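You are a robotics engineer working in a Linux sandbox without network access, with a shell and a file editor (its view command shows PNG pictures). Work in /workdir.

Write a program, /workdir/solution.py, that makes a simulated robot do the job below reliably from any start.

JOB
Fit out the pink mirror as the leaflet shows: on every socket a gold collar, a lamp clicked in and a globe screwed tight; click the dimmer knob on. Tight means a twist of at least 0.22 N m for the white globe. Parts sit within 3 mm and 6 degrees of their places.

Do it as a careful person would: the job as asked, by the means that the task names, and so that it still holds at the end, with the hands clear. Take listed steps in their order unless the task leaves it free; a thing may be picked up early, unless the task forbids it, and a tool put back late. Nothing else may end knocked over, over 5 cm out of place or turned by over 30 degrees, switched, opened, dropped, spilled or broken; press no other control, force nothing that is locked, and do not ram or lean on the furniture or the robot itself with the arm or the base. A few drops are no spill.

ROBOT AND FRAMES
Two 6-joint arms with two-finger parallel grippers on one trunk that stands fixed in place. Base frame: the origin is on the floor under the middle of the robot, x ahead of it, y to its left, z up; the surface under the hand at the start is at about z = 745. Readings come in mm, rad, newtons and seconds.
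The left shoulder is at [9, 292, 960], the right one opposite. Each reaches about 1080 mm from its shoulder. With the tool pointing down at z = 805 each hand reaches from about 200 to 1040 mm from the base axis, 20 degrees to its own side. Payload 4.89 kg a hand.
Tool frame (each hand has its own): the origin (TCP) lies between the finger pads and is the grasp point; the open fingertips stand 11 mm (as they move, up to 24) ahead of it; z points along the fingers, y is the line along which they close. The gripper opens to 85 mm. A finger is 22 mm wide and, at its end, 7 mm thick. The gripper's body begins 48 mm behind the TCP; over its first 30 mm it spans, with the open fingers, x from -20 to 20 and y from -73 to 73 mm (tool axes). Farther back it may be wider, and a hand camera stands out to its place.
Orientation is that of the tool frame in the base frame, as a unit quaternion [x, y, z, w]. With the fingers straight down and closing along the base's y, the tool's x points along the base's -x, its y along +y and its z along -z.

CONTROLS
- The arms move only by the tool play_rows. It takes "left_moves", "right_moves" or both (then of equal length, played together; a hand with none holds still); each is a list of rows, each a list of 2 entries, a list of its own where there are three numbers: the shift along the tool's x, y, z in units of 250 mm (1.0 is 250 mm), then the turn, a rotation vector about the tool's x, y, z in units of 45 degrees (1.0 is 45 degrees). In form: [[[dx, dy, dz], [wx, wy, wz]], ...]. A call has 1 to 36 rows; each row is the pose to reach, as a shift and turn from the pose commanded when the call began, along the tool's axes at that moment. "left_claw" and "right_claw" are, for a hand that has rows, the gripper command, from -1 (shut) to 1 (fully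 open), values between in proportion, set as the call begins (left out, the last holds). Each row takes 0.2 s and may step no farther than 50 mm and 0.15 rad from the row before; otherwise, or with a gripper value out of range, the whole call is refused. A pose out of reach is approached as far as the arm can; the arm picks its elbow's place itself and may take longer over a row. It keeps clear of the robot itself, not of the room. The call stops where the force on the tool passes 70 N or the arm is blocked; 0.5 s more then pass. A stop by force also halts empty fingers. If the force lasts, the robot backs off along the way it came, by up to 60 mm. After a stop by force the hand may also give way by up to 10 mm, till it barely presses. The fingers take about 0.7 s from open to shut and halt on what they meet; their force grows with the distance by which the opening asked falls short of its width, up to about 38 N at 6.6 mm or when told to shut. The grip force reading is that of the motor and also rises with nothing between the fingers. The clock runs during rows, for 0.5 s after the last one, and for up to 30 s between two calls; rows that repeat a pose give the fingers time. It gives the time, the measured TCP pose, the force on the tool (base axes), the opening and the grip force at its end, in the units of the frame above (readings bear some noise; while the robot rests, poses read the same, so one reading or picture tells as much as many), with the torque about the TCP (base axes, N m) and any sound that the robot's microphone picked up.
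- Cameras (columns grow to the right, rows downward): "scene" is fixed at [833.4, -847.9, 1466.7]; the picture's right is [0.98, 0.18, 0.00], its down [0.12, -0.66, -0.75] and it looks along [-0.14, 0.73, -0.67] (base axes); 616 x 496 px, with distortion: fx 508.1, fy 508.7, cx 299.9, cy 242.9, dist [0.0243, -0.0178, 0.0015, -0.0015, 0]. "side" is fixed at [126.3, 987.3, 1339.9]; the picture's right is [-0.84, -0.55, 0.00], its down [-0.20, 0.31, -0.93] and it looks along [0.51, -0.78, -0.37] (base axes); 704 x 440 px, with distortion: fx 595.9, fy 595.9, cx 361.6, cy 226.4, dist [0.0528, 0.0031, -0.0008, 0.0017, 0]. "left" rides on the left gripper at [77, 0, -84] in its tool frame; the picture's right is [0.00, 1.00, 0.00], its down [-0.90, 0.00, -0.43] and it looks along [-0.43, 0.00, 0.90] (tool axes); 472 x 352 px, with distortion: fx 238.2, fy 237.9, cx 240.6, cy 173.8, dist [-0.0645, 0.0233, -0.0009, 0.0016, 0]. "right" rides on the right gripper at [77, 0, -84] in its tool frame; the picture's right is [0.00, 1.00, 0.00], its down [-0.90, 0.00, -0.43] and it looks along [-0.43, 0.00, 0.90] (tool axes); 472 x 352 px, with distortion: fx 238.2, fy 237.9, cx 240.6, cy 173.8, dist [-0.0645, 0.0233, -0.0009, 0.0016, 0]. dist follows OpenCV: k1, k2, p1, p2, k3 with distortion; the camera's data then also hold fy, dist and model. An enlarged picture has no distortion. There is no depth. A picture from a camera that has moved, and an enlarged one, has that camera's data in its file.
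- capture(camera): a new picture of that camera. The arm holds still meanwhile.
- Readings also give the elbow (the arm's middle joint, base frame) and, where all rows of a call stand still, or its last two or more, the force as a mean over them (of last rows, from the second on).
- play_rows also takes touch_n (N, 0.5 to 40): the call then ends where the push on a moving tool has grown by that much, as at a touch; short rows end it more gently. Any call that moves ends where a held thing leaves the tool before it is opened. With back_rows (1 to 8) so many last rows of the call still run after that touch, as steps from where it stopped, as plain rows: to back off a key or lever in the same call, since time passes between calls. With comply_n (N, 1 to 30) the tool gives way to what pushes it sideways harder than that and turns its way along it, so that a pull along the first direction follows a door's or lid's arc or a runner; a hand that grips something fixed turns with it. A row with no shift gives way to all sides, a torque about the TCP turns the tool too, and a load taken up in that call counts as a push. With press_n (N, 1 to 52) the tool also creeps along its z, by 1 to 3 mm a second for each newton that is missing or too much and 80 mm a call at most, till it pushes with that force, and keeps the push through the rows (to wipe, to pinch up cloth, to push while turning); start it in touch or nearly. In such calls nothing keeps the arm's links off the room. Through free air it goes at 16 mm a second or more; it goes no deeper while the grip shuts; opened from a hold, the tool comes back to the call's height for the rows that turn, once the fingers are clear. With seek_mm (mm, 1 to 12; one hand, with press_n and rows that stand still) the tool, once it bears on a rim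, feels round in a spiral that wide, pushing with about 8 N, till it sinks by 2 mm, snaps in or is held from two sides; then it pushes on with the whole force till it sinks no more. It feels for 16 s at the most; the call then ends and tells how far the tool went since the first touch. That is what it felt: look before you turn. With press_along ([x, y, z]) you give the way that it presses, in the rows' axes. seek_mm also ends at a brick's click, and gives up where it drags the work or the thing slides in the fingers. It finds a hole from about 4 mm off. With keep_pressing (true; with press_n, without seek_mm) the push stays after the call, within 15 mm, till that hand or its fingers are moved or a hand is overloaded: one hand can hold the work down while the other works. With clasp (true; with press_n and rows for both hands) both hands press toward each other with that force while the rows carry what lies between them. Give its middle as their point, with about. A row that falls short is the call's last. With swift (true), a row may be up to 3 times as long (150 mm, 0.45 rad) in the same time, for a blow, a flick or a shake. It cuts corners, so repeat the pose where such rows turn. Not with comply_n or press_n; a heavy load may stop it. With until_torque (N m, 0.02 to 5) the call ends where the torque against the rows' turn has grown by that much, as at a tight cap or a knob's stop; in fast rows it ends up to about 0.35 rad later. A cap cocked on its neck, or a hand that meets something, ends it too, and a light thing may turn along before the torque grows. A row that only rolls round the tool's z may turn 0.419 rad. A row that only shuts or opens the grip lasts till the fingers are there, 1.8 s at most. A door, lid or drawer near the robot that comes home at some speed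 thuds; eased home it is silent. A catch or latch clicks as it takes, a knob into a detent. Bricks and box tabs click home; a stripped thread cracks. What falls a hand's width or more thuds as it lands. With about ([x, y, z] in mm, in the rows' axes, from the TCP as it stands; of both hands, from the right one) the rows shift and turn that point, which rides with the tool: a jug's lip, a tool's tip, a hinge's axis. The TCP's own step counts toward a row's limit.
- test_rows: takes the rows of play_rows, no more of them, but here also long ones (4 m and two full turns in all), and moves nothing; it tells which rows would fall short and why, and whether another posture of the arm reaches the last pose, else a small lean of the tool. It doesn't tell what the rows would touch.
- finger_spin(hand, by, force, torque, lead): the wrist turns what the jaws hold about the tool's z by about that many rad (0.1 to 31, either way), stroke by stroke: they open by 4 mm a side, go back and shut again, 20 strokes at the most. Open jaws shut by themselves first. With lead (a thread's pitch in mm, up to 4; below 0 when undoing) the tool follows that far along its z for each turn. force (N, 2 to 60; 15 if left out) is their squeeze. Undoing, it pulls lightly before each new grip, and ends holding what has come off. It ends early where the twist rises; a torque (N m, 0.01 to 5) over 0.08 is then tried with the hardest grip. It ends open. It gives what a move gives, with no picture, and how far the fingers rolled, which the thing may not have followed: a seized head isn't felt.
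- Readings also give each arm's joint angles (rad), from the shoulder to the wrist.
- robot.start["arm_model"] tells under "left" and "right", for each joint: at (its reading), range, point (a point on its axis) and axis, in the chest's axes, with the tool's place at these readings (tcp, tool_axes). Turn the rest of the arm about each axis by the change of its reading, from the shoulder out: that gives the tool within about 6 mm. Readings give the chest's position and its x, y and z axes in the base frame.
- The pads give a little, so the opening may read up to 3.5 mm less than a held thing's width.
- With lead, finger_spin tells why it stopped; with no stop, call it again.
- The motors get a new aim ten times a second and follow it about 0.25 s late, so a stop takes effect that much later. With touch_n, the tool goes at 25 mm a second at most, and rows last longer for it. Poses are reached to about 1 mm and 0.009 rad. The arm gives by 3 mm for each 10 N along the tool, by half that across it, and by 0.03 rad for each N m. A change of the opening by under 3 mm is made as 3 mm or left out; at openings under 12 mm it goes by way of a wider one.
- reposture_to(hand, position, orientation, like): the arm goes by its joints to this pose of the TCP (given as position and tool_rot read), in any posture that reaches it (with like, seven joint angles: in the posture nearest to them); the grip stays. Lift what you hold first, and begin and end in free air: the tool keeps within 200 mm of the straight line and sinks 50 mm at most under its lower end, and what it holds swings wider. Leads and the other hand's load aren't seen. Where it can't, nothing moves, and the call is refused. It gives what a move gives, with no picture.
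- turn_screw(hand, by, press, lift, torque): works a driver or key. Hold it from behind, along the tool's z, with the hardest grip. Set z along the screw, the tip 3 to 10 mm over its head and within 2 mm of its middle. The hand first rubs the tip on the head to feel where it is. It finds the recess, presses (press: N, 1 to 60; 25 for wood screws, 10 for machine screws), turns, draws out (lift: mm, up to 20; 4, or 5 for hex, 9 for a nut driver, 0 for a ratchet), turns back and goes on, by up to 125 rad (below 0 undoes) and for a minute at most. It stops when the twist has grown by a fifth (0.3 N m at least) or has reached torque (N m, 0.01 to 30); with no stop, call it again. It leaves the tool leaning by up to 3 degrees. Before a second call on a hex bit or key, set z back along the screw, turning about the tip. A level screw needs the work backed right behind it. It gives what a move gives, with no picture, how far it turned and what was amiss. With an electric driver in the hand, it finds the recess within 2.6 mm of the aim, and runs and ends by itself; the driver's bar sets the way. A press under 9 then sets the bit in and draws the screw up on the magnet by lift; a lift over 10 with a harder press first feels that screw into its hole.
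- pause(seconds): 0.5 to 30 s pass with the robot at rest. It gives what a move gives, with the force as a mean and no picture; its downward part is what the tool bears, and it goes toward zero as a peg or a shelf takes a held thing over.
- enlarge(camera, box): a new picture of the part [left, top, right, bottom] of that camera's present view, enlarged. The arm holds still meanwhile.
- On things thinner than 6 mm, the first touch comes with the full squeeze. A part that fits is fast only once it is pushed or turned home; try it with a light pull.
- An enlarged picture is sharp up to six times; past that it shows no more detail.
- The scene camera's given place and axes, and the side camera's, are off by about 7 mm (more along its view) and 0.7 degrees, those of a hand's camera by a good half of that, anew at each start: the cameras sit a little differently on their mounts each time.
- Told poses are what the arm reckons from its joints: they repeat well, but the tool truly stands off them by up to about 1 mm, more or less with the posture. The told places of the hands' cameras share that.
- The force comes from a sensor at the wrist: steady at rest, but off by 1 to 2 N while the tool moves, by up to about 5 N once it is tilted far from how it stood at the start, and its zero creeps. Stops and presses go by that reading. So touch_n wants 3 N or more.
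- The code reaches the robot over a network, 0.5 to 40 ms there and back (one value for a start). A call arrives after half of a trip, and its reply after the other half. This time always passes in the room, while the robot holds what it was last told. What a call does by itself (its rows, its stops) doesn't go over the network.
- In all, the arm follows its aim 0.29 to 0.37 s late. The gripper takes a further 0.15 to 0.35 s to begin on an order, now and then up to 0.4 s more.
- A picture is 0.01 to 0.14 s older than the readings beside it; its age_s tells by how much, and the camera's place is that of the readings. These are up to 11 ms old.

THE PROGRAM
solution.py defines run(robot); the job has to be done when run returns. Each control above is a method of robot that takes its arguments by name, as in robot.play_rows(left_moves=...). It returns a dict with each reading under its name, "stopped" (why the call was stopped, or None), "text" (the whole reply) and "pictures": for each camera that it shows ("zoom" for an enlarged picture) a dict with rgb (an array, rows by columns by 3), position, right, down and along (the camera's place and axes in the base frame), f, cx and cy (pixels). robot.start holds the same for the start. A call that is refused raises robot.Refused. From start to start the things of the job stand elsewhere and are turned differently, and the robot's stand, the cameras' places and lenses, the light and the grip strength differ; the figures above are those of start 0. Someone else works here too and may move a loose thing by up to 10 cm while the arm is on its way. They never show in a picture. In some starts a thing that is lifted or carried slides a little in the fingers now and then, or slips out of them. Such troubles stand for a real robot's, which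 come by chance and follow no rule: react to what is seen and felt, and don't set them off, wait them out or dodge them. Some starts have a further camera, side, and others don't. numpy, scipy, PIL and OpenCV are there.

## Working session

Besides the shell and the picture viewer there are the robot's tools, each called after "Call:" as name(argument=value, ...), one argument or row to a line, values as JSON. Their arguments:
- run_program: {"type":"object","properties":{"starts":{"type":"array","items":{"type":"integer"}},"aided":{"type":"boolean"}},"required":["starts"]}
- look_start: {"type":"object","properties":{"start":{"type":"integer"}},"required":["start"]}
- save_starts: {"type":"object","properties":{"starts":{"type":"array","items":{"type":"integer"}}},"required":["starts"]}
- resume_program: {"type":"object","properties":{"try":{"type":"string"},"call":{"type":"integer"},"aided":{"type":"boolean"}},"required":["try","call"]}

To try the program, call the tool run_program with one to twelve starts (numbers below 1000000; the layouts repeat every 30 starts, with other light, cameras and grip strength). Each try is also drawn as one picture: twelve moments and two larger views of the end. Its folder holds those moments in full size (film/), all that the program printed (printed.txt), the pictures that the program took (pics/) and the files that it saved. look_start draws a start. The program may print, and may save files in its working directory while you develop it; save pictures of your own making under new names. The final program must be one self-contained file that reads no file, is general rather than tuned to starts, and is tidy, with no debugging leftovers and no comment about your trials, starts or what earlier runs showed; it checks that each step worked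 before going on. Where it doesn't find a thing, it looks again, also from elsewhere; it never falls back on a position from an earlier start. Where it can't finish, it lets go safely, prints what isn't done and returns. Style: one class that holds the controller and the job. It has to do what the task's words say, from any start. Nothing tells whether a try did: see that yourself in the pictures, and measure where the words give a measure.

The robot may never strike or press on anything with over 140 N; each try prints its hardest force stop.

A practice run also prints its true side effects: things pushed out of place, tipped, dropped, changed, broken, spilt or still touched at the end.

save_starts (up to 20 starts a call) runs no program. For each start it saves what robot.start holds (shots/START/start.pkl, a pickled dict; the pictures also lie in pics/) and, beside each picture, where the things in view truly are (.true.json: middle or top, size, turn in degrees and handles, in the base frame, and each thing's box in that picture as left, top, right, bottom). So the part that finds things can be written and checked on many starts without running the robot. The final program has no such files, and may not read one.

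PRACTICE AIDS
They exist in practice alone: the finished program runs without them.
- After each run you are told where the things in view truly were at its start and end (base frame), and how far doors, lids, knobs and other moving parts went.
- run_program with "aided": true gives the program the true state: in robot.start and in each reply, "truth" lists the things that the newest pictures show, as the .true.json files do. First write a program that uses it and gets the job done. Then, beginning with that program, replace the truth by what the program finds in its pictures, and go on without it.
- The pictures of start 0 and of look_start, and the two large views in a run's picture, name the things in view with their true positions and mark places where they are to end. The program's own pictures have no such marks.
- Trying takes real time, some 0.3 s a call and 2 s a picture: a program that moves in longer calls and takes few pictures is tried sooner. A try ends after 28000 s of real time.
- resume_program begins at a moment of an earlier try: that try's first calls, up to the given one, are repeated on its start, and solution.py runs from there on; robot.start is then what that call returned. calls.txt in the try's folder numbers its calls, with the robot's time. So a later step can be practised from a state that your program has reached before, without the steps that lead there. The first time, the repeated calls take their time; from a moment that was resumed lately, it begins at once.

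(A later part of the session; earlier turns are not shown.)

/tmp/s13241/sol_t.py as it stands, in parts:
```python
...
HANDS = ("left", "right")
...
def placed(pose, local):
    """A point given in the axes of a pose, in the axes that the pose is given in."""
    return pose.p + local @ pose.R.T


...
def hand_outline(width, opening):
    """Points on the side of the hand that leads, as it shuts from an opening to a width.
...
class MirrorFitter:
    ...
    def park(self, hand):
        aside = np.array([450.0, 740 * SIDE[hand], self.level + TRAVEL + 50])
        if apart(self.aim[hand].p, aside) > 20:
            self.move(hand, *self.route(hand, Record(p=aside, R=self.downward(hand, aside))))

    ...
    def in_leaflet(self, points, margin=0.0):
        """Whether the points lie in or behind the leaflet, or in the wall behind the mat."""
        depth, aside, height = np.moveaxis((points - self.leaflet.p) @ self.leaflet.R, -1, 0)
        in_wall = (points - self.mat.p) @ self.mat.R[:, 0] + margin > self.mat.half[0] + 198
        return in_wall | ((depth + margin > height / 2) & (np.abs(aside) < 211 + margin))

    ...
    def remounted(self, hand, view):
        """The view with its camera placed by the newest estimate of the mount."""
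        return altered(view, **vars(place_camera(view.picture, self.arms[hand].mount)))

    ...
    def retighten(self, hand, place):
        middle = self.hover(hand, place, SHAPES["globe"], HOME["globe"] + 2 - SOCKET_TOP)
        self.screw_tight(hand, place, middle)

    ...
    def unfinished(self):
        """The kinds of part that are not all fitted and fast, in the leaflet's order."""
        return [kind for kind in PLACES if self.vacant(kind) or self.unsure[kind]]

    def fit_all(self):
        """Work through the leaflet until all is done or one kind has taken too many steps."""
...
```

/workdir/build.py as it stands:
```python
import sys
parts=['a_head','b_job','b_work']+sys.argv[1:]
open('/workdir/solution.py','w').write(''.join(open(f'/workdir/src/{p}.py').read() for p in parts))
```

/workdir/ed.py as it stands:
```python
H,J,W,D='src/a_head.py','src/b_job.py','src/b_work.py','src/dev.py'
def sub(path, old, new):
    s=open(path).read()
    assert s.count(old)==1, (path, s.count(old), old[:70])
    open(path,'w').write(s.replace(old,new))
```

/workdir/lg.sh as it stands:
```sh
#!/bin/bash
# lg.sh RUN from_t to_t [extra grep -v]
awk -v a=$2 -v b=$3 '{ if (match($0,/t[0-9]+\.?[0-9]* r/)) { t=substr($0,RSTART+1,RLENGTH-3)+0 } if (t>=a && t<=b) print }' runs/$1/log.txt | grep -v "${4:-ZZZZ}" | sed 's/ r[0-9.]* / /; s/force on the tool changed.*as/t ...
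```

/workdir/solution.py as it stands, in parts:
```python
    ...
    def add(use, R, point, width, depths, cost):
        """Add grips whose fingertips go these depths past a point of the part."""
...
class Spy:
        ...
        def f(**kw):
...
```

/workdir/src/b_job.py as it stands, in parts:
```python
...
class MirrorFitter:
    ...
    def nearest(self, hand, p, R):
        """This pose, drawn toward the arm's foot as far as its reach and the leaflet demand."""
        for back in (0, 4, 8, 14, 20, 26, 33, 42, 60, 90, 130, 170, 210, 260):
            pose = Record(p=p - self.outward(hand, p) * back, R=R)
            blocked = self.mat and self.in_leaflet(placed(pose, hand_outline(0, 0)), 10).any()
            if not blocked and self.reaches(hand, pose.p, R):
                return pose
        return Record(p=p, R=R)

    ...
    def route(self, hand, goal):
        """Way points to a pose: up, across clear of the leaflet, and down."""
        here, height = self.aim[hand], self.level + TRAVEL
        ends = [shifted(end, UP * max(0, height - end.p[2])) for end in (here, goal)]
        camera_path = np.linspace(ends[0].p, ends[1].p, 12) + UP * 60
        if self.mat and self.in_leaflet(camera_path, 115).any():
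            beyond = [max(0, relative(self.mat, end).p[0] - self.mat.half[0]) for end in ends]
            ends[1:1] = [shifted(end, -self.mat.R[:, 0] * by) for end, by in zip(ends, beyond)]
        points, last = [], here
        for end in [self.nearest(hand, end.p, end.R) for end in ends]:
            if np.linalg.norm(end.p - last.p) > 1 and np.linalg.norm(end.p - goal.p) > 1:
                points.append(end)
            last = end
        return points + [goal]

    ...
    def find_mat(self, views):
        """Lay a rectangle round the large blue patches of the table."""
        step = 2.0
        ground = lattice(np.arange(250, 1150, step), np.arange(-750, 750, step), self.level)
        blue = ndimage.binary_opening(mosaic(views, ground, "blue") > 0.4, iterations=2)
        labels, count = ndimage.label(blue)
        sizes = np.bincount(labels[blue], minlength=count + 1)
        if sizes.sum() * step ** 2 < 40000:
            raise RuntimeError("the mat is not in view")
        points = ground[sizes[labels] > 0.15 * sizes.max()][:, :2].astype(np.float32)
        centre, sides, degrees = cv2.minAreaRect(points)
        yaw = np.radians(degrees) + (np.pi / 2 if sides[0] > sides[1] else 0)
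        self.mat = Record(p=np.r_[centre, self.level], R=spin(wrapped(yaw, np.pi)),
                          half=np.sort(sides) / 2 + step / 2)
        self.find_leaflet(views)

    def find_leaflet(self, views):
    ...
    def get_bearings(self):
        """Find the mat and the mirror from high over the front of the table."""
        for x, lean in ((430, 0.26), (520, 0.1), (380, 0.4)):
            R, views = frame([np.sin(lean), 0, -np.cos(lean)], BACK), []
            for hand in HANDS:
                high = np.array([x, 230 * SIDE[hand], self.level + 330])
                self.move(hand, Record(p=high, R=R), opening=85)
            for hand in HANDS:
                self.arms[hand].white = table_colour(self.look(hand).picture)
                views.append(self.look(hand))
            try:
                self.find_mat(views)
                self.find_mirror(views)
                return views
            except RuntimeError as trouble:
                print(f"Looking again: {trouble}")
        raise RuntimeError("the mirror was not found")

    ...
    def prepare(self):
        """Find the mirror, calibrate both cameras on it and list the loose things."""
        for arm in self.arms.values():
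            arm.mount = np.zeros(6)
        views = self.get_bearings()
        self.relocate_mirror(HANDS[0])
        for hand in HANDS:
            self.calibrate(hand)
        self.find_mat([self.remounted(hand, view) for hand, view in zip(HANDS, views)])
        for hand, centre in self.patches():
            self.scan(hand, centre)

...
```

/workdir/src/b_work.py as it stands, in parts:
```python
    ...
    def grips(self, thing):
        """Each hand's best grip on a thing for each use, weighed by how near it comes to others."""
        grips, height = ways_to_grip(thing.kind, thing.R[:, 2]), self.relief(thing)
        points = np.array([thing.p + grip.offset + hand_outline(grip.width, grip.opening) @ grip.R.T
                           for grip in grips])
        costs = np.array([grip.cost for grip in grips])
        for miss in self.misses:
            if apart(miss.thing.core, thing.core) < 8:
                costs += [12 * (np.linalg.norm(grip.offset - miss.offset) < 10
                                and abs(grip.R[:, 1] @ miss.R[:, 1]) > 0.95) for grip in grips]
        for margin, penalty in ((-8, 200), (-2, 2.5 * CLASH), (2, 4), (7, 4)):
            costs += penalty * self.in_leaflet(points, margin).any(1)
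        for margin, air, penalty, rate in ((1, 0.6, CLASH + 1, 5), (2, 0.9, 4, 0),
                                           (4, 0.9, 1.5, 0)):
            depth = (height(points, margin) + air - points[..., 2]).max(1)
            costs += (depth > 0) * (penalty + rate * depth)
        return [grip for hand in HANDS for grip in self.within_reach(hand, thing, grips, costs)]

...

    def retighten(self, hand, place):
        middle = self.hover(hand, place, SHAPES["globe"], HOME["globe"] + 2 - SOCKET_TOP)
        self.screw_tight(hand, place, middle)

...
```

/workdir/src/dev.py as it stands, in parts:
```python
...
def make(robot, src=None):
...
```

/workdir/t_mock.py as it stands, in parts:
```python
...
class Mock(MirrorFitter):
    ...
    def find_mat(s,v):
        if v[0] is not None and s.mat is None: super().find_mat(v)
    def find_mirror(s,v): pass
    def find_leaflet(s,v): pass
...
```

```bash
cd /workdir && cp -r src src_bak_048 && python3 - <<'EOF'
from ed import *
sub(J, '''                          half=np.sort(sides) / 2 + step / 2)
        self.find_leaflet(views)
''', '''                          half=np.sort(sides) / 2 + step / 2)
''')
sub(J, '''                self.find_mat(views)
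                self.find_mirror(views)
''', '''                self.find_mat(views)
                self.find_leaflet(views)
                self.find_mirror(views)
''')
sub(J, '''        self.find_mat([self.remounted(hand, view) for hand, view in zip(HANDS, views)])
''', '''        views = [self.remounted(hand, view) for hand, view in zip(HANDS, views)]
        self.find_mat(views)
        self.find_leaflet(views)
''')
sub(J, '''            blocked = self.mat and self.in_leaflet(placed(pose, hand_outline(0, 0)), 10).any()''',
       '''            blocked = self.leaflet and self.in_leaflet(placed(pose, hand_outline(0, 0)), 10).any()''')
sub(J, '''        if self.mat and self.in_leaflet(camera_path, 115).any():''', '''        if self.leaflet and self.in_leaflet(camera_path, 115).any():''')
sub(J, '''        """Find the mat and the mirror from high over the front of the table."""''', '''        """Find the mat, the leaflet and the mirror from high over the front of the table."""''')
sub(W, '''        """Each hand's best grip on a thing for each use, weighed by how near it comes to others."""''',
       '''        """Each hand's best grip on a thing for each use.

        A grip costs more the nearer it comes to other things, and if one like it has missed.
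        """''')
sub(W, '''    def retighten(self, hand, place):
''', '''    def retighten(self, hand, place):
        """Go back to a globe that is on its socket but not known to be tight."""
''')
EOF
grep -n "fit_one knob" runs/048_start175/log.txt; cat > src/d_x.py <<'EOF'
def run(robot):
    j = make(robot, '048_start175'); j.unsure['globe'] |= {0, 5}
    j.fit_all()
    for h in HANDS: j.park(h)
    print(j.unfinished())
EOF
python3 build.py dev d_x; t=$(grep "fit_one knob" runs/048_start175/log.txt | head -1 | sed 's/.*ck //'); grep " $t s" runs/048_start175/calls.txt
```

```text
905:@t1293 r1491 fit_one knob vacant [6] known 1 ck 1292.6
794 1292.6 s play_rows
795 1292.6 s enlarge
```

Call:
resume_program(
  try="048_start175",
  call=795,
)

```text
start 175: the program ran to its end; ended at 1374 s after 56 calls; force stops 0; side effects: none; picture: runs/049_start175/film.png
truly, at the start (base frame, mm): pink vanity mirror middle [605.0, -40.0, 779.0], turned -90.0 degrees; gold collar middle [694.0, 326.0, 758.0], turned 60.0 degrees; gold collar middle [730.0, 233.0, 758.0], turned -90.0 degrees; gold collar middle [730.0, 161.0, 758.0], turned -90.0 degrees; gold collar middle [794.0, 285.0, 756.0], turned -171.0 degrees; gold collar middle [656.0, 233.0, 758.0], turned -90.0 degrees; gold collar middle [663.0, 147.0, 758.0], turned 53.0 degrees; yellow lamp capsule middle [622.0, 316.0, 761.0], turned 15.0 degrees; white globe middle [744.0, -223.0, 775.0], turned 72.0 degrees; yellow lamp capsule middle [596.0, 211.0, 761.0], turned -71.0 degrees; white globe middle [839.0, -312.0, 768.0], turned 104.0 degrees; yellow lamp capsule middle [596.0, 174.0, 761.0], turned -1.0 degrees; white globe middle [687.0, -346.0, 775.0], turned 16.0 degrees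; yellow lamp capsule middle [524.0, 332.0, 761.0], turned 29.0 degrees; white globe middle [625.0, -240.0, 781.0], turned -90.0 degrees; yellow lamp capsule middle [426.0, 225.0, 752.0], turned -81.0 degrees
truly, at the end (base frame, mm): pink vanity mirror middle [604.0, -39.0, 779.0], turned -90.0 degrees; gold collar middle [605.0, -154.0, 788.0], turned 28.0 degrees; gold collar middle [526.0, 76.0, 788.0], turned -111.0 degrees; gold collar middle [682.0, 76.0, 788.0], turned -97.0 degrees; gold collar middle [526.0, -155.0, 788.0], turned 153.0 degrees; gold collar middle [604.0, 76.0, 788.0], turned -107.0 degrees; gold collar middle [681.0, -154.0, 788.0], turned 32.0 degrees; yellow lamp capsule middle [682.0, -154.0, 814.0], turned 90.0 degrees; white globe middle [682.0, -154.0, 820.0], turned 85.0 degrees; yellow lamp capsule middle [526.0, 76.0, 814.0], turned 89.0 degrees; white globe middle [526.0, 76.0, 820.0], turned 98.0 degrees; yellow lamp capsule middle [526.0, -154.0, 814.0], turned -90.0 degrees; white globe middle [604.0, 76.0, 820.0], turned -147.0 degrees; yellow lamp capsule middle [604.0, -154.0, 814.0], turned -91.0 degrees; white globe middle [682.0, 76.0, 820.0], turned -5.0 degrees; yellow lamp capsule middle [604.0, 76.0, 814.0], turned 90.0 degrees
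resume /workdir/runs/048_start175/ck/1292.6.pkl 1292.6
[]
```

```bash
cd /workdir && W=150 ./lg.sh 049_start175 0 9999 'travel<\|park<' | head -60
```

```text
@t1293 fit_one globe vacant [] known 0 ck 1292.6
 FIT1 hover globe q0.39 d[-1.4 1.1 -0. ] tilt0.0
 #3 t1296.1 set_grip<regrip l n1 claw=0.32 p[699.6 65.7 910.0] F[-0.5 -0.6 -0.6] T0.02 w56.1/0 q-0.18 
 #4 t1297.2 regrip<screw_tight l n2 p[681.1 76.6 835.6] F[-0.4 -0.1 -0.3] T0.03 w56.1/0 q-0.19 
 #5 t1299.5 roll<wind_back l n8 p[680.8 76.4 836.1] F[-0.2 -0.3 0.0] T0.01 w56.1/0 q2.85 
 #6 t1300.8 set_grip<regrip l n1 claw=-0.09 p[680.8 76.4 836.3] F[0.0 0.7 0.1] T-0.01 w43.5/18 q2.85 
 #7 t1301.8 roll<screw_tight l n7 until_torque=0.2 p[681.0 76.6 836.2] F[0.2 0.0 0.2] T-0.01 w43.2/17 q2.67 row 3 (left) TORQUEm 
 #8 t1303.4 roll<wind_back l n1 p[680.8 76.3 836.3] F[-1.2 -1.5 -0.7] T-0.11 w42.8/17 q2.87 
 #9 t1304.7 set_grip<regrip l n1 claw=0.32 p[680.8 76.3 836.3] F[-0.6 -0.4 -0.4] T0.01 w55.8/0 q2.88 
 #10 t1305.6 regrip<screw_tight l n1 p[682.2 76.2 835.5] F[-0.5 -0.1 -0.4] T0.02 w55.8/0 q2.85 
 #11 t1306.5 roll<wind_back l n1 p[682.1 76.1 835.4] F[-0.5 0.0 -0.5] T0.01 w55.8/0 q2.85 
 #12 t1307.8 set_grip<regrip l n1 claw=-0.09 p[682.1 75.7 835.5] F[1.8 -3.4 -0.4] T0.01 w42.5/14 q2.85 
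 #13 t1308.7 roll<screw_tight l n7 until_torque=0.2 p[681.6 76.1 835.5] F[-1.3 -0.5 -0.6] T-0.36 w42.8/16 q2.77 row 2 (left) TORQUEm 
 #14 t1310.0 roll<tighten l n3 p[681.9 75.9 835.5] F[-0.3 -0.5 -0.8] T0.28 w42.5/16 q2.77 
 #15 t1311.3 roll<tighten l n3 p[681.9 76.0 835.5] F[-0.1 0.0 -0.5] T0.4 w42.8/17 q2.72 
 #16 t1312.6 set_grip<let_go l n1 claw=0.31 p[681.9 76.0 835.5] F[-0.4 -0.2 -0.7] T0.01 w55.8/0 q2.71 
 #17 t1313.7 back_off<let_go l n2 p[681.4 75.8 880.6] F[-0.6 -0.5 -0.5] T-0.01 w55.8/0 q2.71 
 FIT2 is_on globe q0.92 d[ 0.3 -0.1 0. ] tilt0.0
@t1314 fit_one globe vacant [] known 0 ck 1313.7
 FIT3 hover globe q0.40 d[ 0.6 0.1 -0. ] tilt0.0
 #22 t1321.3 set_grip<regrip l n1 claw=0.32 p[536.8 -168.9 909.7] F[0.2 -0.3 -0.4] T0.01 w55.8/0 q-0.18 
 #23 t1322.4 regrip<screw_tight l n2 p[525.2 -153.9 835.9] F[-0.5 -0.1 -0.1] T0.02 w55.8/0 q-0.18 
 #24 t1324.8 roll<wind_back l n8 p[525.2 -153.9 836.3] F[-0.2 -0.3 -0.4] T0.02 w55.8/0 q2.85 
 #25 t1327.0 set_grip<regrip l n1 claw=-0.09 p[525.3 -153.8 836.4] F[0.1 -0.7 -0.5] T-0.06 w43.9/21 q2.85 
 #26 t1328.0 roll<screw_tight l n7 until_torque=0.2 p[525.6 -153.7 836.0] F[-0.7 -1.8 -0.1] T0.01 w43.9/25 q2.54 row 3 (left) TORQUEm 
 #27 t1328.9 roll<wind_back l n1 p[525.2 -153.8 836.2] F[-0.8 -0.6 -0.4] T-0.06 w42.8/18 q2.97 
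 #28 t1330.2 set_grip<regrip l n1 claw=0.32 p[525.2 -153.8 836.3] F[-0.3 -0.1 -0.5] T0.02 w55.8/0 q2.97 
 #29 t1331.1 regrip<screw_tight l n1 p[525.9 -153.4 835.2] F[-0.1 -0.4 -0.4] T0.01 w55.8/0 q2.85 
 #30 t1332.0 roll<wind_back l n1 p[525.8 -153.4 835.3] F[0.0 -0.4 -0.4] T0.01 w55.8/0 q2.85 
 #31 t1333.5 set_grip<regrip l n1 claw=-0.09 p[525.3 -153.5 835.7] F[-0.7 -0.8 -0.4] T0.02 w43.5/18 q2.85 
 #32 t1334.5 roll<screw_tight l n7 until_torque=0.2 p[525.5 -153.5 835.5] F[-0.5 0.2 -0.1] T0.0 w43.2/18 q2.67 row 3 (left) TORQUEm 
 #33 t1335.8 roll<tighten l n3 p[525.5 -153.5 835.6] F[-1.0 0.0 0.1] T0.43 w42.8/18 q2.67 
 #34 t1337.1 set_grip<let_go l n1 claw=0.31 p[525.5 -153.5 835.6] F[-0.4 -0.4 -0.6] T0.01 w55.8/0 q2.66 
 #35 t1338.2 back_off<let_go l n2 p[525.5 -153.4 881.1] F[0.0 -0.3 -0.8] T0.01 w55.8/0 q2.66 
 FIT4 is_on globe q0.88 d[ 0.2 -0.6 0. ] tilt0.0
@t1338 fit_one knob vacant [6] known 1 ck 1338.2
 STOCK5 k[ 527 -387 762] 0 q0.49
@t1347 pick knob [ 526.9 -386.9 761.9] tilt 0 right fit cost -0.3 lean 0 open 38 place 6
 FIT6 pick knob q0.59 d[-0.3 -0.1 -0. ] tilt0.1
 #44 t1352.8 feel<pick r n10 touch_n=5 p[526.5 -386.6 780.7] F[0.0 -0.2 0.0] T-0.01 w38.4/0 q-0.23 
 #45 t1354.3 set_grip<close_on r n1 claw=-1.0 p[526.5 -386.6 780.7] F[-0.1 -0.5 0.2] T0.0 w24.8/37 q-0.23 
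 #46 t1355.2 pick<pick r n1 p[526.4 -386.8 825.6] F[-0.4 -0.4 -0.7] T-0.03 w24.8/37 q-0.23 
@t1355 held right [-0.1 -0. 26.8] axis [ -0.1 0.1 -57.3] blade -180
@t1355 install right 6 ck 1355.2
 FIT7 hover SHAFT q0.66 d[-0.4 -0.3 0. ] tilt0.0
 FIT8 gauge knob q0.69 d[0.5 0.5 1.6] tilt0.2
@t1358 held right [-0.8 0.1 27.2] axis [ -0.1 0.3 -57.3] blade -180
 #50 t1360.2 settle<line_up r n5 p[517.9 -39.0 827.3] F[0.1 -0.4 0.0] T0.0 w24.8/36 q-0.23 
@t1360 middle [517.5 -38.7 795.9] off [-0.2 -0.1 0. ]
 short 15.2
 #51 t1362.0 feel<lower r n10 touch_n=5 p[517.7 -38.9 821.2] F[-0.6 -0.3 0.9] T-0.01 w24.8/37 q-0.23 row 7 (right) touch 
 short 9.1
 #52 t1365.2 press<click_in r n12 press_n=25 p[517.7 -39.0 808.3] F[-6.2 -1.2 24.4] T0.03 w24.8/36 q-0.23 ['heard: snap']
 #53 t1366.1 press<click_in r n1 p[517.7 -39.0 808.3] F[-1.7 -1.9 11.1] T0.06 w24.8/37 q-0.23 
 #54 t1368.2 set_grip<let_go r n1 claw=-0.11 p[517.7 -39.0 808.3] F[0.1 -0.7 -0.3] T0.0 w37.7/0 q-0.23 
 #55 t1369.3 back_off<let_go r n2 p[517.7 -39.4 849.5] F[-0.1 -0.4 -0.2] T-0.03 w37.7/0 q-0.23 
@t1369 DONE
 #56 t1373.6 park r n17 p[452.0 -740.8 961.2] F[0.0 -0.2 -0.3] T-0.01 w37.7/0 q-0.27 
```

```bash
cd /workdir && python3 build.py c_run && wc -l solution.py && awk 'length>100' solution.py | head && python3 -c "import ast;ast.parse(open('solution.py').read());print('ok')" && (python3 -m pyflakes solution.py 2>&1 | head); grep -n -i -E "open\(|pickle|np\.load|imread|log\.txt|truth|debug|start [0-9]|trial" solution.py
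```

```text
1793 solution.py
ok
python3.13: No module named pyflakes
```

```bash
cd /workdir; ls
```

```text
__pycache__
base_explore.py
build.py
chk.sh
dv.py
ed.py
fix0_left.npy
fix0_right.npy
gb.pkl
lg.sh
mont.py
pics
runs
shots
sm.sh
solution.py
src
src_bak_024
src_bak_038
src_bak_040
src_bak_041
src_bak_048
st.py
start0
t_all.py
t_cal.py
t_det.py
t_det0.py
t_knob.py
t_leaf.py
t_leaf2.py
t_leaf3.py
t_leaf4.py
t_mir.py
t_mir2.py
t_mock.py
t_neck.py
t_neck2.py
t_park.py
t_pick.py
t_plan.py
t_plan2.py
t_raised.py
t_shaft.py
t_show.py
t_slid.py
t_slid2.py
t_snap.py
t_stock.py
t_tint.py
tr.py
v
x_base.py
x_cal.py
x_exp.py
x_m1.py
x_vis.py
```

```bash
cd /workdir && cat > t_names.py <<'E'
import ast, builtins, symtable, importlib.util
src=open('solution.py').read()
spec=importlib.util.spec_from_file_location('s','solution.py'); m=importlib.util.module_from_spec(spec); spec.loader.exec_module(m)
def walk(t):
    for s in t.get_symbols():
        if s.is_global() and s.is_referenced() and not hasattr(m,s.get_name()) and not hasattr(builtins,s.get_name()):
            print('undefined',s.get_name(),t.get_name())
    for c in t.get_children(): walk(c)
walk(symtable.symtable(src,'s','exec'))
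tree=ast.parse(src)
cls=[n for n in tree.body if isinstance(n,ast.ClassDef)]
print([c.name for c in cls])
for c in cls:
    meth={f.name for f in c.body if isinstance(f,ast.FunctionDef)}
    st=set(); ld=set()
    for n in ast.walk(c):
        if isinstance(n,ast.Attribute) and isinstance(n.value,ast.Name) and n.value.id=='self':
            (st if isinstance(n.ctx,ast.Store) else ld).add(n.attr)
    print(c.name,'unset',ld-st-meth,'unused meth',meth-ld-{'__init__'},'unused attr',st-ld)
names={n.id for n in ast.walk(tree) if isinstance(n,ast.Name) and isinstance(n.ctx,ast.Load)}
top=set()
for n in tree.body:
    if isinstance(n,(ast.FunctionDef,ast.ClassDef)): top.add(n.name)
    if isinstance(n,ast.Assign):
        for t in n.targets:
            for x in ast.walk(t):
                if isinstance(x,ast.Name): top.add(x.id)
print('unused top',top-names)
E
python3 t_names.py; cp solution.py solution_final_a.py; tail -60 solution.py
```

```text
undefined x top
undefined y top
undefined kind top
undefined shape top
undefined depth top
['MirrorFitter']
MirrorFitter unset set() unused meth {'work'} unused attr set()
unused top {'run'}
        """Set down or release what the hands still hold, and draw them back."""
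        for hand in sorted(HANDS, key=lambda hand: self.held[hand] is not None):
            self.aim[hand] = self.pose(hand)
            if self.width(hand) < 6:
                self.held[hand] = None
            if self.held[hand]:
                try:
                    self.set_down(hand)
                except RuntimeError as trouble:
                    print(f"Letting go: {trouble}")
                    self.let_go(hand)
            elif self.width(hand) > 6 and self.now[hand + "_gripper_force"] > 3:
                self.let_go(hand)
            elif self.aim[hand].p[2] < self.level + TRAVEL + 20:
                self.back_off(hand)

    def attempt(self, step, *arguments):
        """Take a step, and tell whether it went without a mishap."""
        try:
            step(*arguments)
            return True
        except (RuntimeError, ValueError, self.robot.Refused) as trouble:
            print(f"Mishap: {trouble}")
            self.mishaps += 1
            return False

    def unfinished(self):
        """The kinds of part that are not all fitted and fast, in the leaflet's order."""
        return [kind for kind in PLACES if self.vacant(kind) or self.unsure[kind]]

    def fit_all(self):
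        """Work through the leaflet until all is done or one kind has taken too many steps."""
        steps_left = {kind: 4 * len(places) + 10 for kind, places in PLACES.items()}
        while self.unfinished() and steps_left[self.unfinished()[0]]:
            kind = self.unfinished()[0]
            steps_left[kind] -= 1
            if not self.attempt(self.fit_one, kind):
                near = min((self.pose(hand).p for hand in HANDS), key=lambda p: abs(p[1]))
                self.attempt(self.free_hands)
                if len(self.loose(kind)) < len(self.vacant(kind)):
                    self.attempt(self.search, kind, near)

    def work(self):
        """Do the whole job, draw both hands clear and tell how it went."""
        for _ in range(3):
            if self.attempt(self.prepare):
                self.fit_all()
                break
            self.attempt(self.free_hands)
        for hand in HANDS:
            self.attempt(self.park, hand)
        for kind in self.unfinished():
            print(f"Not done: {len(self.vacant(kind))} {kind}(s) still to fit, "
                  f"{len(self.unsure[kind])} not known to be fast.")
        if not self.unfinished():
            print("The mirror is fitted out.")


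def run(robot):
    MirrorFitter(robot).work()
```

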